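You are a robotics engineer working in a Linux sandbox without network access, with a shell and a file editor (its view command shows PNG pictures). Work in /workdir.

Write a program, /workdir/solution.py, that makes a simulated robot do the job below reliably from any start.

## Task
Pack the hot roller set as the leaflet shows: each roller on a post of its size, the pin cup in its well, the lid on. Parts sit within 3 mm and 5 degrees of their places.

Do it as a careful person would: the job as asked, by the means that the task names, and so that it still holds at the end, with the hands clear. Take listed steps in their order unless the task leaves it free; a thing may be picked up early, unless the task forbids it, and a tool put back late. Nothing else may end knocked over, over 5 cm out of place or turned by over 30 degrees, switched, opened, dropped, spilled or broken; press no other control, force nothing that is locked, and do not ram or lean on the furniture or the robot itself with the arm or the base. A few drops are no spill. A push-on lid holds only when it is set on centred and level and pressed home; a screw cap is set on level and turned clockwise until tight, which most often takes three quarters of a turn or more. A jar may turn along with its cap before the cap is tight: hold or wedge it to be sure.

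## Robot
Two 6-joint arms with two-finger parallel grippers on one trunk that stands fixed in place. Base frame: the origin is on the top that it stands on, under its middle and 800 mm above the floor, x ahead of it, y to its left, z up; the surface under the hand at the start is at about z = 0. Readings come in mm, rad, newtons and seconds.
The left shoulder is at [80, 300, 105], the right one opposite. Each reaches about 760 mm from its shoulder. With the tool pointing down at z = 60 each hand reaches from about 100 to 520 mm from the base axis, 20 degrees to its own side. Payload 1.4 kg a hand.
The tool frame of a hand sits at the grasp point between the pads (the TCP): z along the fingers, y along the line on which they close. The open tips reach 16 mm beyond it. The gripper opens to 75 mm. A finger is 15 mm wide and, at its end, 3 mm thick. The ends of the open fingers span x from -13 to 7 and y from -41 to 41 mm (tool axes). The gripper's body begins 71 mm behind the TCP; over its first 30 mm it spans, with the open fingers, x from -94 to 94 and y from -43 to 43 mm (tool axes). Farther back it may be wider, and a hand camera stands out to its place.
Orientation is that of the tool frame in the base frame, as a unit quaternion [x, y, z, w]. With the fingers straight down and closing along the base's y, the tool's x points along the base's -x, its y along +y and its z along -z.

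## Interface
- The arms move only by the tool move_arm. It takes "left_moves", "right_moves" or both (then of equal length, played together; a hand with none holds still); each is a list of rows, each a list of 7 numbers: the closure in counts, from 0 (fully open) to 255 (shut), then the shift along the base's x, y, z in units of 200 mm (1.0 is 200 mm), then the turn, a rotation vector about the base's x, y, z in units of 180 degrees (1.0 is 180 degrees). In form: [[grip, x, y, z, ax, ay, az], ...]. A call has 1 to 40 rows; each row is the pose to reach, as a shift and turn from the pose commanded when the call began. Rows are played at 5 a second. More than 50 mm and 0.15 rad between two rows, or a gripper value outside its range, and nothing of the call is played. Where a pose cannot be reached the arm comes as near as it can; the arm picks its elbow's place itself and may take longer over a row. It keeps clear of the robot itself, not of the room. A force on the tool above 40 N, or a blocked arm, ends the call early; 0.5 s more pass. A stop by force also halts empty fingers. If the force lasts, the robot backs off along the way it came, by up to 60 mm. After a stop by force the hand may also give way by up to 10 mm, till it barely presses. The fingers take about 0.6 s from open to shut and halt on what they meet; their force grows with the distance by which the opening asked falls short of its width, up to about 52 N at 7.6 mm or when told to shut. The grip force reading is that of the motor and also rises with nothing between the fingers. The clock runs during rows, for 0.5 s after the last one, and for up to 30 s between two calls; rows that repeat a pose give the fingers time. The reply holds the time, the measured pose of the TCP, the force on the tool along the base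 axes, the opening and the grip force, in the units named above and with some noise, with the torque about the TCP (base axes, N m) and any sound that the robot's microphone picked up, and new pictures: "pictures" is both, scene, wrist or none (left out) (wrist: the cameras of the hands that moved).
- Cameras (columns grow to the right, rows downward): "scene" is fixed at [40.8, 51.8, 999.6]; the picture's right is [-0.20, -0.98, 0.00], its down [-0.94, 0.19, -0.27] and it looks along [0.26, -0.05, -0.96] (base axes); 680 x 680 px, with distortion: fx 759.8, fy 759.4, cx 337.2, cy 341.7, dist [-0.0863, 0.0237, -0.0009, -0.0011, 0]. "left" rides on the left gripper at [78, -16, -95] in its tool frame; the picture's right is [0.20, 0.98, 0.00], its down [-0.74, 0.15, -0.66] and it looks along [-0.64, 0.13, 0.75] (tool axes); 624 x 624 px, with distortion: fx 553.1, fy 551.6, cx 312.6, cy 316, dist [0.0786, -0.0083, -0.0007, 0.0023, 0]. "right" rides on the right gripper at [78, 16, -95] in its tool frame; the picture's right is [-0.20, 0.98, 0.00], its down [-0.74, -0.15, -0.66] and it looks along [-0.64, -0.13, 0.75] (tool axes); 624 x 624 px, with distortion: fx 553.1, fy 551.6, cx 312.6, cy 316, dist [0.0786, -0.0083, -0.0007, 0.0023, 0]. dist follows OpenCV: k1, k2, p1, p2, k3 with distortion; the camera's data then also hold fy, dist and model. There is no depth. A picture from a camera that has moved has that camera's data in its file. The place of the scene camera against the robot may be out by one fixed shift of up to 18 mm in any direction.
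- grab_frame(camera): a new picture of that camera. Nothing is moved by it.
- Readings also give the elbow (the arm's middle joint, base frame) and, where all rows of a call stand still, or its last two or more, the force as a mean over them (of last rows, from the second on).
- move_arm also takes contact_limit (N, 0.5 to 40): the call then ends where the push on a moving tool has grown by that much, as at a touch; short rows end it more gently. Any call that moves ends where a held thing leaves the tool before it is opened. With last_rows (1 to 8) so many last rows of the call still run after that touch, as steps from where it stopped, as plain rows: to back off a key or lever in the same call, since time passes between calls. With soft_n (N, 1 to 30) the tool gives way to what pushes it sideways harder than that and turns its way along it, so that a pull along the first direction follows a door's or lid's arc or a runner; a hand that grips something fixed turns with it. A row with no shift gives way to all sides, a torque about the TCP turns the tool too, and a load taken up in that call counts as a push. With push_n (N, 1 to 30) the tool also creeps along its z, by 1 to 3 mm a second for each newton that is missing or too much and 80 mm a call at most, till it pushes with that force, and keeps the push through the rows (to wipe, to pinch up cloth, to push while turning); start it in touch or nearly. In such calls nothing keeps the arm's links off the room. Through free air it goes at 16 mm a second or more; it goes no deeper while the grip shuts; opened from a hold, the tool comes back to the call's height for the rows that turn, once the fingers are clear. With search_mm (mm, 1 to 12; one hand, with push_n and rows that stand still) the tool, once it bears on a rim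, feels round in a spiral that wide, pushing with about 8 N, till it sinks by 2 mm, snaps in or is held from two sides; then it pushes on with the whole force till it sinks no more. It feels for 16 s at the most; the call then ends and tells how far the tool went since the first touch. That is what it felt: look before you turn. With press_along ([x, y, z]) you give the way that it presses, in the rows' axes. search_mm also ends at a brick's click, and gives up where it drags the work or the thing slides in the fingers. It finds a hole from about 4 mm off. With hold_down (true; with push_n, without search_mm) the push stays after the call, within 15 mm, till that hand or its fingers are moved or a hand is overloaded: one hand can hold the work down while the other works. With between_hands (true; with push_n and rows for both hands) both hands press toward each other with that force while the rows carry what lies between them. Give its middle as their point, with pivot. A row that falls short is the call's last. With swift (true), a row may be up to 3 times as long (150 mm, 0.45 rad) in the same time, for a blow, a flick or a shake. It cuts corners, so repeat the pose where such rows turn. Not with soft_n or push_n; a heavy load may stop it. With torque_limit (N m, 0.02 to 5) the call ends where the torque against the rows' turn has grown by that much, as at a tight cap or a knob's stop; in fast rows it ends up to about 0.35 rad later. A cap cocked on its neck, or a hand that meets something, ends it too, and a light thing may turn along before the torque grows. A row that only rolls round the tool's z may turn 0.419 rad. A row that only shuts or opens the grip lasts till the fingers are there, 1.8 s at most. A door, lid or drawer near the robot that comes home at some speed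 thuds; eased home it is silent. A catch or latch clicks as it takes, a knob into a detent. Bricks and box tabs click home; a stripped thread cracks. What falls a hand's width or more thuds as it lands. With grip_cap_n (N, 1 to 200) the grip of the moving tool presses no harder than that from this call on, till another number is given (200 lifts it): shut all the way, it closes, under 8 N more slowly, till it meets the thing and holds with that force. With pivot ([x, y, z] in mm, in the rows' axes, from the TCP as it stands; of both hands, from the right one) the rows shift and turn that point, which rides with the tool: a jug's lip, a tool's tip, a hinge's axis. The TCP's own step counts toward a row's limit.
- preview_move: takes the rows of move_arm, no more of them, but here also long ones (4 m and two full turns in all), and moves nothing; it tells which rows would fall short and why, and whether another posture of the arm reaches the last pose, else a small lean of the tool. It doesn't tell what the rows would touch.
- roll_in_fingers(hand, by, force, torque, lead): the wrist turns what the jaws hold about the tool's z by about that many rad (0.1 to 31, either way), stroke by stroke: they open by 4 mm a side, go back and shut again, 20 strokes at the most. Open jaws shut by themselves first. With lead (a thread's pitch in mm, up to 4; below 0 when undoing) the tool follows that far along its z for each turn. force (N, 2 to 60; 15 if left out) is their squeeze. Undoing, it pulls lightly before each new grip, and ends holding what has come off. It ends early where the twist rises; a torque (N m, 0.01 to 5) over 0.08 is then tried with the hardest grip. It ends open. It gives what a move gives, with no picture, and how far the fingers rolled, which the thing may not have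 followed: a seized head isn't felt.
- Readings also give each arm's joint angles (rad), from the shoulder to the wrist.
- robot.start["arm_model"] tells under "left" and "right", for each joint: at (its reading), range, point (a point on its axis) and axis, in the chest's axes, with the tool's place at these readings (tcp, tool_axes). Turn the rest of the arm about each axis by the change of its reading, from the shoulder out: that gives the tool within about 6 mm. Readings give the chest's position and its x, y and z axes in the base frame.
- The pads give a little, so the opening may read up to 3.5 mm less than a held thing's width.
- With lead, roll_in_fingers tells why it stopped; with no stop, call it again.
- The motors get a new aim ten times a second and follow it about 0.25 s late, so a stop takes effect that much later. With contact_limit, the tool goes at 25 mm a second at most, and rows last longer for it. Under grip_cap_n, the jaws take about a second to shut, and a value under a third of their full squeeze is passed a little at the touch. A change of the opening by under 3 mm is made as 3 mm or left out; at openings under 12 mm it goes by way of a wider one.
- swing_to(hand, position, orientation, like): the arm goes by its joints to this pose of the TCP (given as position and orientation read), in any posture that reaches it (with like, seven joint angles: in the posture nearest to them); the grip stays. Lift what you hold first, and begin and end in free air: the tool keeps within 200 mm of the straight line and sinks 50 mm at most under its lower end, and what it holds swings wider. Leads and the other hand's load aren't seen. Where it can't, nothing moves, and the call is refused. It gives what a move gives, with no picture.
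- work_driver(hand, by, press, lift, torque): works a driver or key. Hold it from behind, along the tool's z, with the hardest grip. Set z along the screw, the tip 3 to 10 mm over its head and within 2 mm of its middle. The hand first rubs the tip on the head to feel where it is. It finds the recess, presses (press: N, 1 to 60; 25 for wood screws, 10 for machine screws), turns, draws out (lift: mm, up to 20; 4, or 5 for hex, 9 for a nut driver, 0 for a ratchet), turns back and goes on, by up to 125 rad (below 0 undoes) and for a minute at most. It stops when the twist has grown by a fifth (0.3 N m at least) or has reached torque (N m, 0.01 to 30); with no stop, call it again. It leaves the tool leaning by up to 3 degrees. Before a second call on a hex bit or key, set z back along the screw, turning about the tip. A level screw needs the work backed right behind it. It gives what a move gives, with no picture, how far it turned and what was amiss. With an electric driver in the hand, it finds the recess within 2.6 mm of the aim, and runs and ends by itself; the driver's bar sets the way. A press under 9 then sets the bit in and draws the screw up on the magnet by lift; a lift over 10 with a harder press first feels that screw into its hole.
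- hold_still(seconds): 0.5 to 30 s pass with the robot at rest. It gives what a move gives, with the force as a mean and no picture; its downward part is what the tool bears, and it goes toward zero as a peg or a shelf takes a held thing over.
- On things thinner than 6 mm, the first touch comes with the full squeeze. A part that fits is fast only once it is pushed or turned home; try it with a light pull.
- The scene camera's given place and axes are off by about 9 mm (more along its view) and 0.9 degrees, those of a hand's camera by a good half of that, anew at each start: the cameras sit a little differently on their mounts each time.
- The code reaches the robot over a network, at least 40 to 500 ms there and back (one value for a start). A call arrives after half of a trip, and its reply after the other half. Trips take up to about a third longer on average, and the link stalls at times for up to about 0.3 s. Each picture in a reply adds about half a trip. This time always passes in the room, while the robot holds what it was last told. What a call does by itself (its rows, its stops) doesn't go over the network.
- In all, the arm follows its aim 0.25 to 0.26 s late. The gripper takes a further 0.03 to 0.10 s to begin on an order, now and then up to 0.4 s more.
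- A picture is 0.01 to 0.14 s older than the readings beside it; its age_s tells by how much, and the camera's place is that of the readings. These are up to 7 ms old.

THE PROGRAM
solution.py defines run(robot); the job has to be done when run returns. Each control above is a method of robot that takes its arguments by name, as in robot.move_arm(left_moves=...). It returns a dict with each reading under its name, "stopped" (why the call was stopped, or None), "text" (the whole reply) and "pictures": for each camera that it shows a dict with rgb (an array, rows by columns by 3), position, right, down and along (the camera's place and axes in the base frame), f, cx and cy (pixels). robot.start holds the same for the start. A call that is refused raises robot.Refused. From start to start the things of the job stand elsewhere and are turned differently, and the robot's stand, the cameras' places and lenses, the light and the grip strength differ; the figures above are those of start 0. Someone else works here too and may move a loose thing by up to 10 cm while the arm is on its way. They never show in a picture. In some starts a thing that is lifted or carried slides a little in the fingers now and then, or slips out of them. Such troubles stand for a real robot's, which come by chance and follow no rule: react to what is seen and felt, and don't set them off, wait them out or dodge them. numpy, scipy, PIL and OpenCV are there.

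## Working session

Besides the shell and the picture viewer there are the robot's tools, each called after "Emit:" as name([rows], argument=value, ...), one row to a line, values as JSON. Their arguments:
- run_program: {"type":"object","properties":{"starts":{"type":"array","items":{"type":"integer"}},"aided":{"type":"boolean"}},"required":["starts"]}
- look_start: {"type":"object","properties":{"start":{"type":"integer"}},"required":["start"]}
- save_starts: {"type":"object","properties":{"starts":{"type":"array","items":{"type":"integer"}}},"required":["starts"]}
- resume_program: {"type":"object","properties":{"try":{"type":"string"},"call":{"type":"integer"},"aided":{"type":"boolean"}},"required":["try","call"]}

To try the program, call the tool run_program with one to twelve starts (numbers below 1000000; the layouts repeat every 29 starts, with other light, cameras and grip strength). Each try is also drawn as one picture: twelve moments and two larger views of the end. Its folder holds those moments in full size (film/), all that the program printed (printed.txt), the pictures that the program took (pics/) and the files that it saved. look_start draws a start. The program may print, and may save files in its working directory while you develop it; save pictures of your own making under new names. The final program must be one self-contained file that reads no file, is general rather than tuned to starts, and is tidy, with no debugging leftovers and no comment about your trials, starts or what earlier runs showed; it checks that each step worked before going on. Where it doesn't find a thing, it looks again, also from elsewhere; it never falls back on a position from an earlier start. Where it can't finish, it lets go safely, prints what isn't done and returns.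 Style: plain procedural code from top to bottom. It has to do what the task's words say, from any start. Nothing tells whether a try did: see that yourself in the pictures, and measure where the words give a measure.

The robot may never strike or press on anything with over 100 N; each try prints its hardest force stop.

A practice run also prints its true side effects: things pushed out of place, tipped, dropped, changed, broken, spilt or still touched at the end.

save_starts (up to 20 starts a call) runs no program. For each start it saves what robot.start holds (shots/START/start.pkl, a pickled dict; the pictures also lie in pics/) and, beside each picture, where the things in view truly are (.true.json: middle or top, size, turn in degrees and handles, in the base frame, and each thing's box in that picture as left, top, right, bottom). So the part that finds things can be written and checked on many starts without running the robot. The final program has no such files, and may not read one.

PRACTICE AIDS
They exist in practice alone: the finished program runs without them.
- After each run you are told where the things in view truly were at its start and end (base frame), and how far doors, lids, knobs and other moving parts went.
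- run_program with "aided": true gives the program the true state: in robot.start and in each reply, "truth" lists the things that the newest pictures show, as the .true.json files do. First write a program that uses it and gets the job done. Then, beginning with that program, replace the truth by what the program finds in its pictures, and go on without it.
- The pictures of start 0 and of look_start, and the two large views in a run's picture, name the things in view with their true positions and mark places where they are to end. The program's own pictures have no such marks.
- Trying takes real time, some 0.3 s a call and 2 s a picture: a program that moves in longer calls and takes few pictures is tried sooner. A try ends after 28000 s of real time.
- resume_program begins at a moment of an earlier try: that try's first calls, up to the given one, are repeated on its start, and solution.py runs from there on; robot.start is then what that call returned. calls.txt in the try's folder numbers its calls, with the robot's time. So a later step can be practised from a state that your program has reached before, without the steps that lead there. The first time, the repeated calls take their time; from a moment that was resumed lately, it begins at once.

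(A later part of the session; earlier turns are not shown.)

```bash
cd /workdir/dev; cat p2.py
```

```text
# ---------------------------------------------------------------------------- finding and following things

LEAST_SUPPORT = {"mat": 0.5, **dict.fromkeys(HANDS, 0.68)}
GOOD_PART = 95
CASE_ALLOWANCES = ((0.2, 0.05), (4, 1.5))


def is_true(view, name, match):
    """Whether a fit is good enough.  Colours count only for rollers and the cup, loose on the table or in glare."""
    if match is None or match.weakest < 0.38:
        return False
    if view.dazzled and name in THINGS:
        return match.support > 0.45 and (match.colour or 0) > 0.55
    by_colour = name in (*ROLLERS, "cup") and not S.frames[name].parent and match.colour is not None
    return match.support > LEAST_SUPPORT.get(name, 0.55) and not (by_colour and match.colour < 0.25)


def is_sure(name, match):
    """Whether a fit is good enough for a thing that was not expected."""
    least = 0.66 if name == "lid" else 0.6
    return match is not None and match.count > 50 and match.support > least and (match.colour or 0) > 0.5


def allow(name, shift, turn):
    """Allow that a thing has moved: between the pads, over the table, leaning across the mat's edge, or any way."""
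    frame, T = S.frames[name], where(name)
    if frame.parent in HANDS:
        loosen(name, shift * np.array([1, 0.4, 1]), turn * np.array([0.4, 1, 0.4]), inverse(frame.pose))
    elif frame.parent is None:
        on_edge = name not in ("case", "mat", "lid") and abs(beyond_mat(T[None, :3, 3])[0]) < 40
        height, lean = min(shift, 3) * (0.8 if on_edge else 0.12), min(turn, 6 * DEG) * (1 if on_edge else 0.05)
        middle = carry(T, np.array([[0, 0, ROLLER_HEIGHT / 2 * is_lying(name)]]))[0]
        loosen(name, (shift, shift, height), (lean, lean, turn), inverse(T) @ pose(middle))
    else:
        loosen(name, shift, turn)


def lay(name, T, shift, turn):
    set_frame(name, None, T, 0, 0)
    allow(name, shift, turn)


def follow(view, name, *allowances):
    """Correct the filter by one thing, allowing it ever more (shift, turn); a wider fit has to be clearly better.

    Gives True where it was seen, False where it is not in its place, None where too little of that is in sight.
    """
    before, chosen, best, verdict, to_beat = S.cov, S.cov, None, None, 0
    for shift, turn in allowances or [(0, 0)]:
        S.cov = before.copy()
        allow(name, shift, turn * DEG)
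        match = fit(view, name)
        verdict = False if match and match.count > GOOD_PART else verdict
        if is_true(view, name, match) and match.support > to_beat:
            chosen, best, to_beat = S.cov, match, match.support + 0.1
        if name == "case":
            # A sliver of the case fits in many places: only a good part that does not fit can show a shift.
            if best or verdict is None:
                break
            to_beat = match.support + 0.1
    S.cov = chosen
    if best is None:
        return verdict
    correct(view.camera, name, best)
    return True


def see_fingers(view, hand):
    """Learn how a hand's camera sits on its mount, from the fingers in its picture."""
    arm = S.arms[hand]
    arm.fingers_seen = arm.fingers_seen or bool(follow(view, hand))


def camera_for(hand, name):
    """The camera that can watch a hand's work on a thing."""
    return "scene" if hand in S.dazzled and name == "lid" else hand


def picture(camera):
    return new_view(camera, S.robot.grab_frame(camera=camera)["pictures"][camera])


def at_rest():
    return [name for name in THINGS if name in S.frames and S.frames[name].parent not in HANDS]


def look(camera, skip=None):
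    """Take a picture and set its camera by the things at rest, slivers last.  Notes what it shows of each."""
    view = picture(camera)
    if camera in HANDS and not held_by(camera):
        see_fingers(view, camera)

    def lacking(name):
        seen = relation(view.camera, name)[0]
        return max(GOOD_PART - len(edges_in_sight(view, name, seen, blockers(view, name))[0]), 0)

    names = ["case"] if view.dazzled else sorted(at_rest(), key=lacking)
    view.shows = {name: follow(view, name, *CASE_ALLOWANCES * (name == "case")) for name in names if name != skip}
    return view


def beyond_mat(points):
    """How far points lie outside the mat's edge; below zero on the mat."""
    if "mat" not in S.frames:
        return np.full(len(points), -100.0)
    return (np.abs(carry(inverse(where("mat")), points)[:, :2]) - MAT_HALF).max(1)


def table_spots(step, border=0):
    """A grid of points on the table and the mat."""
    x, y = np.meshgrid(*(np.arange(low - border, high + border + 1, step) for low, high in (TABLE_X, TABLE_Y)))
    spots = np.c_[x.ravel(), y.ravel(), 0 * x.ravel()].astype(float)
    spots[:, 2] = MAT_HEIGHT * (beyond_mat(spots) < 0)
    return spots


def stances(kind):
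    """The ways a thing can rest, each with a step round the vertical and a colour found at some height."""
    if kind in SIZES:
        radius, colour = FLANGE_RADIUS[kind], ROLLER_COLOUR[kind]
        lying = pose((-ROLLER_HEIGHT / 2, 0, radius), (0, 90 * DEG, 0))
        return [(np.eye(4), [0], colour, ROLLER_HEIGHT), (lying, range(0, 360, 15), colour, radius)]
    if kind == "cup":
        return [(np.eye(4), range(0, 180, 10), PURPLE, CUP_HEIGHT - 5)]
    if kind == "lid":
        return [(np.eye(4), range(0, 180, 4), TINTED, LID_HEIGHT)]
    return [(np.eye(4), range(0, 180, 8), WHITE, PLATE_TOP)]


def guesses(view, kind):
    """Poses on the table or the case at which the picture has a thing's colours, and the lid's rim too, the best first."""
    step = {"case": 9, "lid": 6}.get(kind, 3)
    spots, eye = table_spots(step, 40), where(view.camera)
    if "case" in S.frames and kind != "lid":
        spots[(np.abs(carry(inverse(where("case")), spots)[:, :2]) < PLATE_HALF).all(1), 2] += PLATE_TOP
    from_room = inverse(eye)
    blur = 0.4 * step * view.focal[0] * max(-eye[2, 2], 0.3) / eye[2, 3]
    maps, directions = (cv2.GaussianBlur(image, (0, 0), blur) for image in (view.colours, view.directions))
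    found = []
    for stance, yaws, colour, height in stances(kind):
        chosen = spots[sample(maps, project(view, carry(from_room, spots + (0, 0, height))), colour) > 0.25]
        if not len(chosen):
            continue
        poses = np.array([pose(chosen, (0, 0, yaw * DEG)) @ stance for yaw in yaws])
        scores = np.array([colour_match(view, from_room @ batch, skin(kind), maps) for batch in poses])
        if kind == "lid":
            edges = np.vstack(rim(0, LID_HEIGHT, LID_HALF, 20) + rim(0, HANDLE_TOP, HANDLE_HALF, 15))
            scores += 5 * np.array([edge_match(view, from_room @ batch, edges, directions) for batch in poses])
        best, scores = scores.argmax(0), scores.max(0)
        for _ in range(6):
            n = scores.argmax()
            if scores[n] < 0.4:
                break
            found.append((scores[n], poses[best[n], n]))
            scores[np.linalg.norm(chosen - chosen[n], axis=1) < 5 * step] = 0
    return [T for _, T in sorted(found, key=lambda item: -item[0])]


def is_taken(name, T):
    """Whether a thing at T would stand in another one."""
    here = (kind_of(name), T)
    others = [(kind_of(other), where(other)) for other in THINGS
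              if other in S.frames and other not in (name, "mat") and S.frames[other].parent != name]
    return any(gaps(carry(A, BULK[a]), placed(OBSTACLES[b], B)).min() < -3.5
               for there in others for (a, A), (b, B) in ((here, there), (there, here)))


def find(view, names):
    """Search a picture for things whose place is not known, and take the best fits that do not clash."""
    trials = []
    for kind in dict.fromkeys(kind_of(name) for name in names):
        name = next(name for name in names if kind_of(name) == kind)
        doubt = (8, 6 * DEG) if kind == "case" else (3, 7 * DEG)
        for T in guesses(view, kind):
            for turned in (T, T @ about("z", np.pi))[:1 + (kind == "case")]:
                lay(name, turned, *doubt)
                match = fit(view, name)
                if is_sure(name, match):
                    trials.append((match.support + 0.5 * match.colour, kind, turned, match))
                del S.frames[name]
    for _, kind, T, match in sorted(trials, key=lambda trial: -trial[0]):
        name = next((name for name in names if kind_of(name) == kind and name not in S.frames), None)
        if name and not is_taken(name, where(view.camera) @ match.pose):
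            lay(name, T, 60, 30 * DEG)
            S.ends_known.discard(name)
            correct(view.camera, name, match)


def forget(name):
    """Give up a thing's place.  The search for it will begin there."""
    S.focus = where(name)[:3, 3] * (1, 1, 0)
    del S.frames[name]


def missing():
    return [name for name in THINGS if name not in S.frames and name != "mat"]


def seats(kind):
    """The places in the case for a kind of thing, in the case's frame."""
    if kind in SIZES:
        return [pose((POST_X[kind], y, PLATE_TOP)) for y in POST_Y]
    return [pose((0, WELL_Y, PLATE_TOP)) if kind == "cup" else pose((0, 0, LID_SEAT), (0, 0, 90 * DEG))]


def sits_in(name, seat):
    if name not in S.frames or S.frames[name].parent != "case":
        return False
    miss = inverse(seat) @ S.frames[name].pose
    height, lean = (2.2, 1.3 * DEG) if name == "lid" else (3, 5 * DEG)
    return np.hypot(*miss[:2, 3]) < 4 and miss[2, 3] < height and miss[2, 2] > np.cos(lean)


def is_packed(name):
    return name in THINGS[2:] and any(sits_in(name, seat) for seat in seats(kind_of(name)))


def free_seats(kind):
    return [seat for seat in seats(kind) if not any(sits_in(name, seat) for name in THINGS if kind_of(name) == kind)]


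def find_seated(view, name):
    for seat in free_seats(kind_of(name)):
        set_frame(name, "case", seat, 1, 1 * DEG)
        match = fit(view, name)
        if is_sure(name, match):
            correct(view.camera, name, match)
            return
        del S.frames[name]


def find_case(view):
    """Check the case against a picture, and search that for it where it is not in its place."""
    known = S.frames.get("case")
    if known is None or follow(view, "case", *CASE_ALLOWANCES) is False:
        S.frames.pop("case", None)
        find(view, ["case"])
        if known and "case" not in S.frames:
            lay("case", known.pose, 3, 1 * DEG)
    if "case" in S.frames and "mat" not in S.frames:
        lay("mat", where("case"), 3, 0.5 * DEG)
        if not follow(view, "mat", (5, 1), (20, 3), (50, 6)):
            del S.frames["mat"]


def take_stock(view, strict=False):
    """Check the things at rest against a picture, and search it for those that are not in their places.

    A thing that is found nowhere else keeps its place, unless it is loose and the check is strict.
    """
    find_case(view)
    if "case" not in S.frames:
        return
    astray, covered = {}, "lid" in S.frames and S.frames["lid"].parent == "case"
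    for name in at_rest()[1:]:
        packed = is_packed(name)
        if name == "mat" or (packed and covered):
            follow(view, name)
        elif follow(view, name, *([] if packed else [(1, 1), (5, 5)])) is False:
            if packed or not strict:
                astray[name] = S.frames[name]
            forget(name)
    find(view, missing())
    for name in missing():
        if name in astray:
            set_frame(name, astray[name].parent, astray[name].pose, 1.5, 1 * DEG)
        elif kind_of(name) in map(kind_of, S.origins):
            find_seated(view, name)


# ---------------------------------------------------------------------------- room to move

def bulk(kind):
    """Points on a thing's outside."""
    if kind in SIZES:
        return np.vstack([ring(0, 0, z, FLANGE_RADIUS[kind], 8) for z in (0, 20, 41, 62)]
                         + [ring(0, 0, z, 0, 1) for z in (0, 31, 62)])[:, :3]
    half, top = {"cup": (CUP_HALF, CUP_HEIGHT), "lid": (LID_HALF, LID_HEIGHT), "case": ((85, 125), 36)}[kind]
    edges = box_edges((0, 0, top / 2), (*half, top / 2), top / 4)
    return np.vstack(edges)[:, :3]


def hand_points(width):
    """Points on the outside of a hand, in the tool frame."""
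    corners = finger_corners(width)
    corners[:, 0, :, 2] = 15
    fingers = [corners[:, n] + share * (corners[:, n + 1] - corners[:, n])
               for n, count in ((0, 3), (1, 4)) for share in np.arange(count + n) / count]
    fingers = np.reshape(fingers, (-1, 4, 3))
    fingers = np.concatenate([fingers, (fingers[:, :2] + fingers[:, 2:]) / 2], 1).reshape(-1, 3)
    return np.vstack([fingers, HAND_BODY])


def gaps(points, planes):
    """How far each point is at least from all the solids; below zero inside one."""
    flat = np.c_[points.reshape(-1, 3), np.ones(points.size // 3)].T.astype(np.float32)
    nearest = np.min([(solid.astype(np.float32) @ flat).max(0) for solid in planes], 0)
    return nearest.reshape(points.shape[:-1])


def robot_body(*hands):
    """The solids of the camera's pole and of some arms' feet."""
    feet = [placed([column(62, 0, 230), block((36, 104), 0, 16)], pose(S.arms[hand].base)) for hand in hands]
    return np.concatenate([[column(52, 0, 30, *POLE[0, :2])], rod(*POLE, 60), *feet])


def obstacles(*without):
    """The solids in the room: the table, the robot's body, the leaflet behind the mat, the things at rest."""
    parts = [[block((2000, 2000), -100, 0)], robot_body(*HANDS)]
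    if "mat" in S.frames:
        behind = where("mat") if where("mat")[0, 0] > 0 else where("mat") @ about("z", np.pi)
        parts.append(placed([block((100, 260), -40, 290)], behind @ pose((162, 0, 0), (0, 0.3, 0)) @ pose((100, 0, 0))))
    parts += [placed(OBSTACLES[kind_of(name)], where(name)) for name in at_rest() if name not in without]
    return np.concatenate(parts)


def held_by(hand):
    return next((name for name in THINGS if name in S.frames and S.frames[name].parent == hand), None)


def grip_width(name, hold=None):
    """A thing's width between the pads, for a tool pose in its frame or else as it is held."""
    kind, hold = kind_of(name), inverse(S.frames[name].pose) if hold is None else hold
    if kind == "cup":
        return 2 * CUP_HALF[int(abs(hold[1, 1]) > 0.7)]
    return 2 * (HANDLE_HALF[1] if kind == "lid" else FLANGE_RADIUS[kind])


def has_lost(hand):
    return held_by(hand) and S.arms[hand].width < grip_width(held_by(hand)) - 7


def moving_points(hand):
    """Points on a hand and on what it holds, in the tool frame."""
    points, name = hand_points(max(S.arms[hand].width, S.arms[hand].opening)), held_by(hand)
    return np.vstack([points, carry(S.frames[name].pose, BULK[kind_of(name)])]) if name else points


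POLE = np.array([(-25.0, 0, 30), (-150, 0, 470)])
BULK = {kind: bulk(kind) for kind in (*SIZES, "cup", "lid", "case")}
OBSTACLES = {**SOLIDS, **{size: [column(FLANGE_RADIUS[size], 0, ROLLER_HEIGHT)] for size in SIZES}}
OBSTACLES["case"] = [block((85, 125), 0, 36), *SOLIDS["case"][1:3],
                     *(column(POST_RADIUS[size], 40, POST_TOP, x, y) for size, x in POST_X.items() for y in POST_Y)]
< truncated lines 346-352 >
...------------------------------------------------ moving

def joints_now(hand):
    return true_joints(S.arms[hand], S.arms[hand].q)


def joints_for(hand, T):
    return backward(S.arms[hand], inverse(where(hand + " base")) @ T @ inverse(S.frames[hand].pose))


def tools_at(hand, path):
    return where(hand + " base") @ forward(S.arms[hand], np.array(path))[0] @ S.frames[hand].pose


def from_link(points, a, b):
    """Distances of points from the stretch between a and b."""
    along = np.clip(((points - a) * (b - a)).sum(-1) / ((b - a) ** 2).sum(-1), 0, 1)
    return np.linalg.norm(points - a - along[..., None] * (b - a), axis=-1)


def leeway(hand, q):
    """How far an arm is from its joints' stops, from full stretch, from itself and from the pole; -1 out of reach."""
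    arm = S.arms[hand]
    low = np.maximum(arm.limits[:, 0] + np.maximum(arm.offsets, 0), [-9, -9, 0.5, -9, -9, -9])
    high = arm.limits[:, 1] + np.minimum(arm.offsets, 0)
    tool, _, points = forward(arm, np.nan_to_num(q - arm.offsets))
    centres, shoulder, elbow = carry(tool, HAND_SPHERES[:, :3]), points[1, ..., None, :], points[2, ..., None, :]
    room = np.minimum(from_link(centres, shoulder, elbow), from_link(centres, shoulder, shoulder * (1, 1, 0)))
    inward = -np.sign(arm.base[1] * arm.axes[0, 2]) * q[..., :1]
    margins = np.concatenate([q - low, high - q, (room - HAND_SPHERES[:, 3]) / 130, 106 * DEG - inward], -1)
    return np.nan_to_num(margins.min(-1), nan=-1)


def tool_pose(position, heading, pitch):
    """The tool with its fingers down, their tips swung forward by pitch, facing along heading."""
    return pose(position) @ about("z", heading) @ about("y", np.pi - pitch)


def heading_to(hand, point):
    return np.arctan2(*(np.asarray(point)[:2] - S.arms[hand].base[:2])[::-1])


def raised(T, height):
    return pose((0, 0, height)) @ T


def rows(hand, aims):
    """The rows that aim an arm at these joint readings, as a call's argument."""
    arm = S.arms[hand]
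    first, tools = forward(arm, arm.aim)[0], forward(arm, np.array(aims))[0]
    table = np.c_[np.full(len(aims), 255 * (1 - arm.opening / FULL_OPENING)), (tools[:, :3, 3] - first[:3, 3]) / 200,
                  Rotation.from_matrix(tools[:, :3, :3] @ first[:3, :3].T).as_rotvec() / np.pi]
    return {hand + "_moves": table.tolist()}


def is_allowed(hand, goal):
    """Ask the robot whether its own body lets the tool go straight to a pose."""
    arm, path = S.arms[hand], straight(hand, goal, 10)
    aims = path + arm.q - joints_now(hand) + arm.sag
    return np.isfinite(path).all() and "fall short" not in S.robot.preview_move(**rows(hand, aims))["text"]


def play(hand, path, pressing=False, **options):
    """Run through joint angles, one a row.

    A joint that is to move is aimed past its goal by its dead band.  All others, and at the end
    all joints unless pressing, are aimed at the middle of the band, where friction holds them still.
    """
    arm = S.arms[hand]
    last, way, aims = joints_now(hand), np.zeros(6), []
    shift = arm.q - last + arm.sag
    for q in path:
        moving = np.abs(q - last) > 0.03 * DEG
        way, last = np.where(moving, np.sign(q - last), way), np.where(moving, q, last)
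        lash = np.where(way != 0, way * BACKLASH - arm.lash, 0)
        aims.append(last + shift + lash + way * DEAD_BAND)
    centred = aims[-1] - way * DEAD_BAND
    aims += [aims[-1], aims[-1] if pressing else centred]
    before, reply = arm.q, S.robot.move_arm(**rows(hand, aims), **options)
    trouble = reply["stopped"] or ("out of reach" if "out of reach" in reply["text"] else None)
    arm.aim, arm.parked = None if trouble else aims[-1], None
    take_readings(reply)
    if trouble:
        raise Setback(trouble)
    if not pressing:
        if np.linalg.norm((where(hand) - tools_at(hand, last))[:3, 3]) > 16:
            raise Setback(f"something is in the way of the {hand} hand")
        driven = (way != 0) & (np.abs(arm.q - before) > 0.15 * DEG)
        arm.sag = np.clip(arm.sag + 0.25 * driven * (centred - arm.sag - arm.q), -1.5 * DEG, 1.5 * DEG)
    if has_lost(hand):
        raise Setback(f"the {held_by(hand)} has left the fingers")


def between(hand, a, b, step):
    """Joint angles from a, left out, to b, so that the tool goes about `step` a row at most."""
    A, B = (forward(S.arms[hand], q)[0] for q in (a, b))
    way = max(np.linalg.norm(B[:3, 3] - A[:3, 3]), np.abs(b - a)[0] * np.hypot(*A[:2, 3]),
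              np.abs(b - a)[0] * np.hypot(*B[:2, 3]), 330 * np.linalg.norm(to_twist(inverse(A) @ B)[3:]))
    return list(np.linspace(a, b, int(way / step) + 2)[1:])


def straight(hand, goal, step):
    """Joint angles along the straight line to a tool pose."""
    start = where(hand)
    twist = to_twist(inverse(start) @ goal)
    count = int(max(np.linalg.norm(twist[:3]), 200 * np.linalg.norm(twist[3:])) / step) + 1
    return joints_for(hand, start @ from_twist(np.linspace(0 * twist, twist, count + 1)[1:]))


def glide(hand, goal, step=8, **options):
    path = straight(hand, goal, step)
    if leeway(hand, path).min() < 0:
        raise Setback("out of reach")
    play(hand, path, **options)


def settle(hand, goal, tolerance, point=None, levers=(30, 30, 30)):
    """Close in on a tool pose in free air, each time by those few joints that promise the least error.

    The error is taken at a point of the room, most of all across; turns count by their levers.
    """
    point = goal[:3, 3] if point is None else point
    weights = np.r_[1, 1, 0.3, levers]
    for _ in range(8):
        q = joints_now(hand)
        tools = tools_at(hand, q + np.vstack([np.zeros(6), 1e-3 * np.eye(6)]))
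        errors = weights * np.array([to_twist(pose(-point) @ T @ inverse(goal) @ pose(point)) for T in tools])
        error, slopes = errors[0], (errors[1:] - errors[0]).T / 1e-3
        if np.linalg.norm(error) < tolerance:
            return
        options = []
        for chosen in (np.arange(1, 64)[:, None] >> np.arange(6)) & 1:
            step = -np.linalg.lstsq(slopes * chosen, error, rcond=1e-6)[0]
            left = np.linalg.norm(error + slopes @ step)
            options.append((left > 0.7 * tolerance, left ** 2 + np.sum((slopes * chosen * SCATTER) ** 2), step))
        play(hand, between(hand, q, q + min(options, key=lambda option: option[:2])[2], 8))


def climb(hand, q, points, height):
    """Joint angles that take the points up to a height: straight up, then by the shoulder alone."""
    path = []
    T = tools_at(hand, [q])[0]
    while (lacking := height - carry(T, points)[:, 2].min()) > 1 and len(path) < 16:
        up = joints_for(hand, raised(T, min(lacking, 18)))
        q = up if leeway(hand, up) > 0.06 else q - (0, min(lacking, 18) / 450, 0, 0, 0, 0)
        T = tools_at(hand, [q])[0]
        path.append(q)
    return path


def safe_height():
    """A height above everything on the table."""
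    tops = [where(name)[2, 3] + (HANDLE_TOP if name == "lid" else ROLLER_HEIGHT) for name in at_rest()]
    return max([MAT_HEIGHT + HANDLE_TOP, *tops]) + 16


def route(hand, goal):
    """Joint angles to a tool pose: directly where that is free, else up, over all things and down."""
    start, end = joints_now(hand), joints_for(hand, goal)
    points, solids_about, height = moving_points(hand), obstacles(), safe_height()

    def room(path):
        return gaps(carry(tools_at(hand, path), points), solids_about).min()

    direct = between(hand, start, end, 8)
    if room(direct) > min(20, max(room([start, end]) - 1, 3)) and leeway(hand, np.array(direct)).min() > 0:
        return between(hand, start, end, 25)
    up, down = ([q, *climb(hand, q, points, height)] for q in (start, end))
    crossings = []
    for corner in (None, np.r_[up[-1][0], down[-1][1:]], np.r_[down[-1][0], up[-1][1:]]):
        stops = [up[-1], down[-1]] if corner is None else [up[-1], corner, down[-1]]
        way = [q for a, b in zip(stops, stops[1:]) for q in between(hand, a, b, 28)]
        crossings.append([[q, *climb(hand, q, points, height - 3)][-1] for q in way])
    return [*up[1:], *max(crossings, key=lambda way: min(room(way), 12)), *down[-2::-1]]


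def travel(hand, goal):
    if leeway(hand, joints_for(hand, goal)) < 0:
        raise Setback("out of reach")
    path, rest = [joints_now(hand)], route(hand, goal)
    for q in rest:
        path += between(hand, path[-1], q, 33)
    for first in range(1, len(path), 30):
        play(hand, path[first:first + 30])


def grip(hand, opening, force=None):
    S.arms[hand].opening = min(opening, FULL_OPENING)
    options = {"grip_cap_n": force} if force else {}
    play(hand, [joints_now(hand)] * (5 if force else 1), **options)


def park(hand, degrees=70):
    """Swing an arm away to its own side, with the upper arm upright."""
    arm = S.arms[hand]
    if arm.parked != degrees:
        heading = np.sign(arm.base[1]) * degrees * DEG
        travel(hand, tool_pose(arm.base + (310 * np.cos(heading), 310 * np.sin(heading), 180), heading, 15 * DEG))
        arm.parked = degrees


def other(hand):
    return HANDS[hand == "left"]


def viewpoint(hand, target, turn=0.0):
    """A tool pose from which the hand's camera sees a point, or None."""
    heading = heading_to(hand, target) + turn
    points, solids_about = moving_points(hand), obstacles()
    for pitch in np.array([10, 0, 20, -10, 30, -20, 40]) * DEG:
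        for height in (190, 160):
            eye = carry(tool_pose((0, 0, height), heading, pitch), S.frames[hand + " camera"].pose[None, :3, 3])[0]
            back = (eye[2] - target[2]) * np.tan(pitch + 26 * DEG) * np.array([np.cos(heading), np.sin(heading)])
            T = tool_pose((*(target[:2] - back - eye[:2]), height), heading, pitch)
            if leeway(hand, joints_for(hand, T)) > 0.14 and gaps(carry(T, points), solids_about).min() > 25:
                return T
    return None


def overview(hand, target, side):
    """A tool pose from which the hand's camera looks down on a point from about a side, and how awkward that is."""
    around, slant, spin, nearer = S.rng.uniform(0, (2 * np.pi, 1, 2 * np.pi, 100), (20000, 4)).T
    eyes = (pose(target) @ about("z", around) @ about("y", np.pi - slant) @ about("z", spin)
            @ pose(np.outer(nearer - 390, UP)) @ about("x", -12 * DEG))
    tools = eyes @ inverse(S.frames[hand + " camera"].pose)
    q = joints_for(hand, tools)
    cost = ((unit(eyes[:, :3, 3] - target) - unit(side)) ** 2).sum(1) / 0.3 ** 2 + (nearer / 35) ** 2
    cost += ((q[:, 4] - UPRIGHT[4]) / 0.6) ** 2 + (q[:, 5] / 1.6) ** 2
    fair = np.flatnonzero(leeway(hand, q) > 0.14)
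    points, solids_about = moving_points(hand), obstacles()
    for n in fair[np.argsort(cost[fair])]:
        moved = carry(tools[n], points)
        if moved[:, 2].min() > safe_height() and moved[:, 0].max() < TABLE_X[1] and gaps(moved, solids_about).min() > 30:
            return cost[n] + 2 * bool(S.arms[hand].parked), hand, tools[n]
    return np.inf, hand, None


def go_over(target, hands=HANDS, side=UP):
    """Bring the camera that gets there best over a point.  Gives its hand, or None."""
    options = [overview(hand, target, side) for hand in hands if hand not in S.dazzled]
    _, hand, T = min(options, key=lambda option: option[0], default=(None,) * 3)
    if T is None:
        return None
    park(other(hand))
    travel(hand, T)
    if not held_by(hand) and S.arms[hand].opening < FULL_OPENING:
        grip(hand, FULL_OPENING)
    return hand


def look_down(target, hands=HANDS):
    """Take stock of what lies round a point.  Gives the picture, or None."""
    hand = go_over(target, hands)
    if hand is None:
        return None
    view = picture(hand)
    if not held_by(hand):
        see_fingers(view, hand)
    take_stock(view, strict=S.arms[hand].calibrated)
    return view


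def sweep(done, hands=HANDS):
    """Look down on the table part by part, outward from the focus, until done() or all of it has been seen."""
    spots = table_spots(30) + (0, 0, 30)
    near = np.linalg.norm(spots[:, None] - spots, axis=2) < 110
    unseen = gaps(spots, obstacles(*THINGS)) > 0
    while unseen.any() and not done():
        worth = unseen * np.exp(-np.linalg.norm((spots - S.focus) * (1, 0.6, 0), axis=1) / 130)
        best = np.argmax((near @ worth) * unseen)
        view = look_down(spots[best], hands)
        unseen[np.linalg.norm(spots - spots[best], axis=1) < 65] = False
        if view:
            points = carry(inverse(where(view.camera)), spots)
            inside = (np.abs(project(view, points) - view.size / 2) < 0.42 * view.size).all(1)
            arms = np.concatenate([arm_solids(hand) for hand in HANDS]) @ where(view.camera)
            unseen[inside & ~hidden(points, arms, 4)] = False
    return done()


def calibrate(hand):
    """Learn an arm's errors by looking at the case, in glare at the rollers, from three postures that differ much."""
    arm, marks = S.arms[hand], np.array([where(name)[:3, 3] for name in (ROLLERS if hand in S.dazzled else ["case"])])
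    middle = min(marks, key=lambda mark: np.linalg.norm(marks - mark, axis=1).sum())
    park(other(hand))
    views = [viewpoint(hand, middle + (0, y, PLATE_TOP), turn * DEG) for y in (0, 80, -80) for turn in (0, 35, -35)]
    views, visited, seen = [T for T in views if T is not None], [], 0
    while views and seen < 3:
        apart = [min((np.linalg.norm(joints_for(hand, T) - q) for q in visited), default=0) for T in views]
        travel(hand, views.pop(int(np.argmax(apart))))
        visited.append(joints_now(hand))
        shown = look(hand).shows["case"]
        if shown is False:
            doubt_arm(hand, 0.7)
        seen = 0 if shown is False else seen + bool(shown)
    if seen < 2 or not arm.fingers_seen:
        raise Setback(f"the {hand} hand's camera does not find the case and the fingers")
    arm.calibrated = True


def is_lying(name):
    return abs(where(name)[2, 2]) < 0.5


def tell_ends(name):
    """Look at both ends of a fallen roller.  The closed one is that which shows more of the roller's colour."""
    kind, upended = kind_of(name), pose((0, 0, ROLLER_HEIGHT), (np.pi, 0, 0))
    disc, shown = patch([ring(0, 0, ROLLER_HEIGHT, DISC_RADIUS[kind] / 2, 12)], UP, ROLLER_COLOUR[kind]), []
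    for end in (np.eye(4), upended):
        T = where(name) @ end
        hand = go_over(T[:3, 3] + ROLLER_HEIGHT * T[:3, 2], side=T[:3, 2] + UP)
        view = hand and look(hand, skip=name)
        if view and follow(view, name, (1.5, 1.5), (7, 6)):
            seen = relation(view.camera, name)[0] @ end
            if unit(seen[:3, 3] + ROLLER_HEIGHT * seen[:3, 2]) @ seen[:3, 2] < -0.25:
                shown.append(colour_match(view, seen[None], disc, view.colours)[0])
                continue
        shown.append(0.4)
    if shown[1] > shown[0]:
        lay(name, where(name) @ upended, 2, 2 * DEG)
    S.ends_known.add(name)
```

```bash
cd /workdir/dev; cat p3.py
```

```text
# ---------------------------------------------------------------------------- planning

ENTRY = {"cup": WELL_TOP - PLATE_TOP, "lid": PLATE_TOP - LID_SEAT, **dict.fromkeys(SIZES, POST_TOP - PLATE_TOP)}
SQUEEZE = {"cup": 18, "lid": 45, **dict.fromkeys(SIZES, 28)}
HOVER = {"cup": 36, "lid": 45, **dict.fromkeys(SIZES, 66)}
LEVERS = {"cup": (20, 20, 30), "lid": (45, 45, 110), **dict.fromkeys(SIZES, (22, 22, 5))}
APPROACH, LID_PRESS = 40, 35
SIDE_STEPS = ((0, 0), (0, 0), (2, 0), (-2, 0), (1, 3), (-1, -3), (3.5, -1.5), (-3.5, 1.5))


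def symmetries(kind):
    return about("z", np.arange(0, 360, 10 if kind in SIZES else 180) * DEG)


def holds(kind):
    """The ways to hold a thing: tool poses in its frame, from all pitches, and how much less safe each way is."""
    pitch = np.arange(-35, 36, 5) * DEG
    if kind == "lid":
        return [(tool_pose((0, 0, 100.5), 0, pitch), 0)]
    if kind == "cup":
        return [(tool_pose((along, 0, 33), turn * DEG, pitch), drawback)
                for along, turn, drawback in ((0, 0, 0), (16, 0, 1), (-16, 0, 1), (0, 90, 2.5))]
    pitch = np.arange(-175, 181, 5) * DEG
    height = 31 + 19 * np.clip(np.cos(pitch) / 0.8, -1, 1)
    short = (20 - FLANGE_RADIUS[kind]) * ramp(np.abs(np.sin(pitch)), 0.6, 0.75)
    return [(tool_pose(np.outer(height, UP), 0, pitch) @ pose(np.outer(-short, UP)), 0)]


def strain(hand, tools, name, opening, rise, least_leeway=0.06):
    """How awkward it is to bring a hand down to each tool pose from `rise` above; inf where it cannot be done."""
    arm, cost = S.arms[hand], np.full(tools.shape[:-2], np.inf)
    fair = (tools[..., 2, 2] < -0.3) & (np.abs(tools[..., 2, 1]) < 0.25)
    q = joints_for(hand, tools[fair])
    margin = np.minimum(leeway(hand, q), leeway(hand, joints_for(hand, raised(tools[fair], rise))))
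    free = margin > least_leeway
    fair[fair] = free
    q, margin, tools = q[free], margin[free], tools[fair]
    if len(tools):
        points = hand_points(min(opening, FULL_OPENING))
        tips = np.arange(len(points)) < len(points) - len(HAND_BODY)
        room = (gaps(carry(tools, points), obstacles(name)) - np.where(tips, 0, 4)).min(1)
        # The robot keeps clear of itself by its own readings, errors and all.
        as_read = pose(arm.base) @ forward(arm, q - arm.offsets)[0]
        reserve = gaps(carry(as_read, points), robot_body(other(hand))).min(1)
        cost[fair] = ((np.arccos(-tools[:, 2, 2].clip(-1, 1)) / (25 * DEG)) ** 2 + (tools[:, 2, 1] / 0.08) ** 2
                      + ((q[:, 4] - UPRIGHT[4]) / (30 * DEG)) ** 2 + (q[:, 5] / (90 * DEG)) ** 2
                      + (np.maximum(0.22 - margin, 0) / 0.1) ** 2 + (np.maximum(20 - reserve, 0) / 6) ** 2
                      + np.where(room > 1, (np.maximum(8 - room, 0) / 3) ** 2, np.inf)
                      + sum(10 * (np.abs(tools - T) < (0.2, 0.2, 0.2, 12)).all((1, 2)) for T in arm.tried))
    return cost


def access(name, places, gap, rise):
    """The strain for each hand, place, hold and symmetry."""
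    turned = np.array(places)[:, None, None] @ symmetries(kind_of(name))
    return np.concatenate([[strain(hand, turned @ tools[:, None], name, grip_width(name, tools[0]) + 2 * gap, rise)
                            + drawback + 10 * (hand in S.dazzled) for hand in HANDS]
                           for tools, drawback in holds(kind_of(name))], 2)


def free_places(name, lying=False):
    """Open places on the table at which a thing can be set down to take it anew."""
    kind = kind_of(name)
    spots, stance = table_spots(20, -60), stances(kind)[lying][0]
    half = {"lid": np.hypot(*LID_HALF), "cup": 38}.get(kind, 38 if lying else 22)
    yaws = range(0, 360, 30) if lying else [0] if kind in SIZES else range(0, 180, 30)
    room = np.min([gaps(spots + (0, 0, z), obstacles(name, "mat")[1:]) for z in (12, 35)], 0) - half
    merit = np.minimum(room, 45) - np.abs(spots[:, 1]) / 10 - np.abs(spots[:, 0] - 160) / 20
    merit[(room < 12) | (np.abs(beyond_mat(spots)) < half)] = -np.inf
    places = []
    while len(places) < min(8 * len(yaws), 48) and merit.max() > -np.inf:
        best = spots[merit.argmax()]
        places += [pose(best, (0, 0, yaw * DEG)) @ stance for yaw in yaws]
        merit[np.linalg.norm(spots - best, axis=1) < 70] = -np.inf
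    return places


def plan(name):
    """The hand, hold and finger gap with which to take a thing, and where to set it down if no seat can be reached."""
    kind = kind_of(name)
    finish = access(name, [where("case") @ seat for seat in free_seats(kind)], 3.5, HOVER[kind]).min((1, 3))
    finish += [[30 * (hand in S.dazzled)] for hand in HANDS]
    best = None
    for gap, penalty in ((9, 0), (4, 4)):
        taking = access(name, [where(name)], gap, APPROACH)[:, 0] + penalty
        taking += [[[0.4 * bool(S.arms[hand].parked)]] for hand in HANDS]
        onward, places = finish[:, None], [None]
        if (taking.min(2) + finish).min() > 14:
            spare = free_places(name) + (free_places(name, True) if kind in SIZES and is_lying(name) else [])
            if spare:
                spots = access(name, spare, 9, APPROACH).min(3)
                later = (spots + finish[:, None]).min((0, 2))
                later = np.minimum(later, ((spots[:, :, None] + spots[:, None]).min((0, 3)) + later + 8).min(1))
                onward, places = np.concatenate([onward, spots + later[:, None] + 8], 1), [None, *spare]
        total = taking[:, None] + onward[..., None]
        hand, place, hold, turn = np.unravel_index(total.argmin(), total.shape)
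        if total.min() < (best.cost if best else np.inf):
            best = SimpleNamespace(name=name, cost=total.min(), hand=HANDS[hand], gap=gap, stop_at=places[place],
                                   hold=symmetries(kind)[turn] @ np.vstack([tools for tools, _ in holds(kind)])[hold])
        if best and best.cost < 4:
            break
    return best


# ---------------------------------------------------------------------------- taking and placing

def take(job):
    """Take a thing as planned and lift it.  Nothing is touched where things turn out to have been moved."""
    name, hand, kind, arm = job.name, job.hand, kind_of(job.name), S.arms[job.hand]
    width, planned = grip_width(name, job.hold), where(name) @ job.hold
    arm.opening = min(width + 2 * job.gap, FULL_OPENING)
    arm.tried.append(planned)
    travel(hand, raised(planned, APPROACH))
    view = look(camera_for(hand, name), skip=name)
    if not follow(view, name, (1.5, 1.5), (7, 6)):
        forget(name)
        raise Setback(f"the {name} is not where it was")
    if False in view.shows.values() and not view.dazzled:
        take_stock(view)
    goal = where(name) @ job.hold
    if is_packed(name) or np.linalg.norm((goal - planned)[:3, 3]) > 12:
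        return
    if strain(hand, goal[None], name, arm.opening, APPROACH)[0] == np.inf or not is_allowed(hand, raised(goal, -3)):
        return
    settle(hand, raised(goal, APPROACH - 5), (arm.opening - width) / 7)
    glide(hand, goal)
    if (where(hand) - goal)[2, 3] > 6:
        raise Setback(f"the fingers do not get down beside the {name}")
    settle(hand, goal, 1.5)
    grip(hand, 0, SQUEEZE[kind])
    if not -6 < arm.width - width < 4:
        raise Setback(f"the fingers do not close rightly on the {name}")
    arm.attempts = 0
    if S.frames[name].parent is None:
        S.origins[name] = where(name)
    in_hand = inverse(where(hand)) @ where(name)
    off_centre = (in_hand @ job.hold)[1, 3]
    set_frame(name, hand, pose((0, -off_centre, 0)) @ in_hand, 1.5, 1.5 * DEG)
    glide(hand, raised(where(hand), 25))


def choose(name, places, rise):
    """Of some places for a held thing, the easiest one's number and the turn to give the thing there."""
    frame, kind = S.frames[name], kind_of(name)
    tools = np.array(places)[:, None] @ symmetries(kind) @ inverse(frame.pose)
    cost = strain(frame.parent, tools, name, grip_width(name) + 7, rise, 0.025)
    place, turn = np.unravel_index(cost.argmin(), cost.shape)
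    return (place, symmetries(kind)[turn]) if np.isfinite(cost.min()) else (None, None)


def tool_for(name, T, height=0.0):
    """The tool pose that brings a held thing to so much above the pose T."""
    return raised(T, height) @ inverse(S.frames[name].pose)


def height_over(name, T):
    return (inverse(T) @ where(name))[2, 3]


def look_in_hand(name):
    """Learn how a held thing lies in the fingers.  Gives what the picture shows of the things at rest."""
    view = look(camera_for(S.frames[name].parent, name))
    return view.shows if follow(view, name, (1.2, 1.2), (4, 6), (9, 18)) else None


def look_over_case(name):
    """Learn how a held thing lies over the case."""
    hand, shows = S.frames[name].parent, look_in_hand(name)
    if shows is None:
        raise Setback(f"the {name} is not seen in the fingers")
    packed = [seen for key, seen in shows.items() if is_packed(key)]
    if not shows["case"] and packed.count(True) < 2 and False in (shows["case"], *packed):
        doubt_arm(hand, 0.15)
        withdraw(hand)
        look_down(where("case")[:3, 3], [other(hand)])
        raise Setback("the case is not where it was")


def withdraw(hand):
    path = climb(hand, joints_now(hand), np.zeros((1, 3)), where(hand)[2, 3] + APPROACH)
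    play(hand, [q for a, b in zip([joints_now(hand), *path], path) for q in between(hand, a, b, 9)])


def let_go(name, parent):
    """Open the fingers a little, and leave the thing on its new parent."""
    hand, opening = S.frames[name].parent, grip_width(name) + 7
    set_frame(name, parent, inverse(where(parent)) @ where(name), 1.0, 1 * DEG)
    grip(hand, opening)
    withdraw(hand)


def set_down(name, places):
    """Stand a held thing on the table: at one of some places, else where it was taken from."""
    hand = S.frames[name].parent
    for places in (places, [T for T in [S.origins.get(name)] if T is not None and not is_taken(name, T)]):
        place, turn = choose(name, places, 25) if places else (None, None)
        if place is not None:
            break
    else:
        raise Setback(f"there is no place to set the {name} down")
    T = places[place] @ turn
    travel(hand, tool_for(name, T, 25))
    look_in_hand(name)
    glide(hand, tool_for(name, T, 6))
    glide(hand, tool_for(name, T, -1.5), 3, pressing=True)
    let_go(name, None)
    lay(name, T, 3, 3 * DEG)


def dip(name, home, depth):
    """Lower a held thing towards its home, through the first millimetres by the shoulder alone."""
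    hand, entry = S.frames[name].parent, ENTRY[kind_of(name)]
    q, height, shoulder = joints_now(hand), height_over(name, home), 0.01 * np.eye(6)[1]
    sink = height - (inverse(home) @ tools_at(hand, q + shoulder) @ S.frames[name].pose)[2, 3]
    path = np.linspace(q, q + shoulder * (height - entry + 3) / sink, 4)[1:]
    deep = joints_for(hand, tool_for(name, home, entry - depth))
    play(hand, [*path, *between(hand, path[-1], deep, 3)], pressing=True)


def seat(name):
    """Bring a held thing home in the case.  Gives False where it cannot get there as it is held."""
    hand, kind = S.frames[name].parent, kind_of(name)
    free, entry, aside = free_seats(kind), ENTRY[kind], np.eye(4)
    place, turn = choose(name, [where("case") @ T for T in free], HOVER[kind])
    if place is None:
        return False

    def home():
        return where("case") @ aside @ free[place] @ turn

    if kind not in SIZES:
        q = joints_for(hand, tool_for(name, home(), HOVER[kind]))
        travel(hand, tools_at(hand, [q, *climb(hand, q, moving_points(hand), safe_height())][-1]))
        look_over_case(name)
    travel(hand, tool_for(name, home(), HOVER[kind]))
    look_over_case(name)
    for x, y in SIDE_STEPS:
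        aside = pose((x, y, 0))
        glide(hand, tool_for(name, home(), entry + 5))
        look_over_case(name)
        settle(hand, tool_for(name, home(), entry + 3), 0.8, raised(home(), entry)[:3, 3], LEVERS[kind])
        dip(name, home(), 10)
        if height_over(name, home()) < entry - 5:
            break
    else:
        raise Setback(f"the {name} does not go in")
    glide(hand, tool_for(name, home(), -2), 6, pressing=True)
    if kind == "lid":
        play(hand, straight(hand, tool_for(name, home(), -LID_PRESS), 4), pressing=True)
        glide(hand, tool_for(name, home(), -1))
    let_go(name, "case")
    camera = (go_over(where(name)[:3, 3]) or "scene") if hand in S.dazzled else hand
    if not follow(look(camera, skip=name), name, (1, 1), (4, 3), (8, 8)):
        forget(name)
    elif is_packed(name):
        S.arms[hand].tried.clear()
        set_frame(name, "case", free[place] @ turn, (0.8, 0.8, 0.3), 0.7 * DEG)
    return True


# ---------------------------------------------------------------------------- the job

def get_bearings():
    """Find the case, learn the arms' errors from it, and find all that is missing."""
    if "case" not in S.frames and not any(sweep(lambda: "case" in S.frames, [hand]) for hand in HANDS):
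        raise Setback("the case is not to be found")
    for hand in sorted(HANDS, key=lambda hand: bool(S.arms[hand].parked)):
        if not S.arms[hand].calibrated and hand not in S.dazzled:
            calibrate(hand)
    if not sweep(lambda: not missing()):
        for hand in HANDS:
            park(hand)
        take_stock(look("scene"))
    if missing():
        raise Setback(f"the {missing()[0]} is not to be found")


def due():
    """The kind of thing that the leaflet calls for next, or None."""
    return next((kind_of(name) for name in THINGS[2:] if not is_packed(name)), None)


def advance(kind):
    """Do the next thing that is needed to pack one of a kind."""
    for hand, arm in S.arms.items():
        name = held_by(hand)
        if name:
            arm.attempts += 1
            park(other(hand))
            if kind_of(name) != kind or arm.attempts > 3 or not seat(name):
                set_down(name, free_places(name))
            return
    if missing() or not all(arm.calibrated or hand in S.dazzled for hand, arm in S.arms.items()):
        get_bearings()
        return
    if kind == "lid":
        look_down(where("case")[:3, 3])
        if missing() or due() != kind:
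            return
    names = [name for name in THINGS if kind_of(name) == kind and not is_packed(name)]
    for name in names:
        if kind in SIZES and is_lying(name) and name not in S.ends_known:
            tell_ends(name)
    jobs = [plan(name) for name in names]
    if not any(jobs):
        look_down(where(names[0])[:3, 3])
        raise Setback(f"neither hand can get at what is due: {kind}")
    job = max(filter(None, jobs), key=lambda job: job.cost)
    if not S.arms[job.hand].calibrated:
        calibrate(job.hand)
        return
    park(other(job.hand))
    take(job)
    if held_by(job.hand) and job.stop_at is not None:
        set_down(job.name, [job.stop_at])


def recover():
    """After a setback: give up what has left the fingers, and get the hands clear."""
    for hand, arm in S.arms.items():
        arm.sag = np.zeros(6)
        if has_lost(hand):
            forget(held_by(hand))
        if arm.opening == 0 and not held_by(hand):
            grip(hand, arm.width + 8)
        if carry(where(hand), moving_points(hand))[:, 2].min() < safe_height():
            withdraw(hand)


def give_up():
    """Put down what is held and take the arms away."""
    for hand in HANDS:
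        try:
            recover()
            if held_by(hand):
                set_down(held_by(hand), free_places(held_by(hand)))
            park(hand)
        except (Setback, S.robot.Refused) as trouble:
            print("While clearing up:", trouble)
    print("Not done:", ", ".join(name for name in THINGS[2:] if not is_packed(name)) or "the last check")


def run(robot):
    begin(robot)
    troubled, troubles = False, []
    for _ in range(120):
        try:
            if troubled:
                recover()
                troubled = False
            elif due() is None:
                for hand in HANDS:
                    park(hand)
                print("The set is packed.")
                return
            else:
                advance(due())
        except (Setback, robot.Refused) as trouble:
            print("Setback:", trouble)
            troubled = True
            troubles.append((str(trouble), sum(map(is_packed, THINGS))))
            if len(troubles) > 30 or troubles.count(troubles[-1]) > 5:
                break
    give_up()
```

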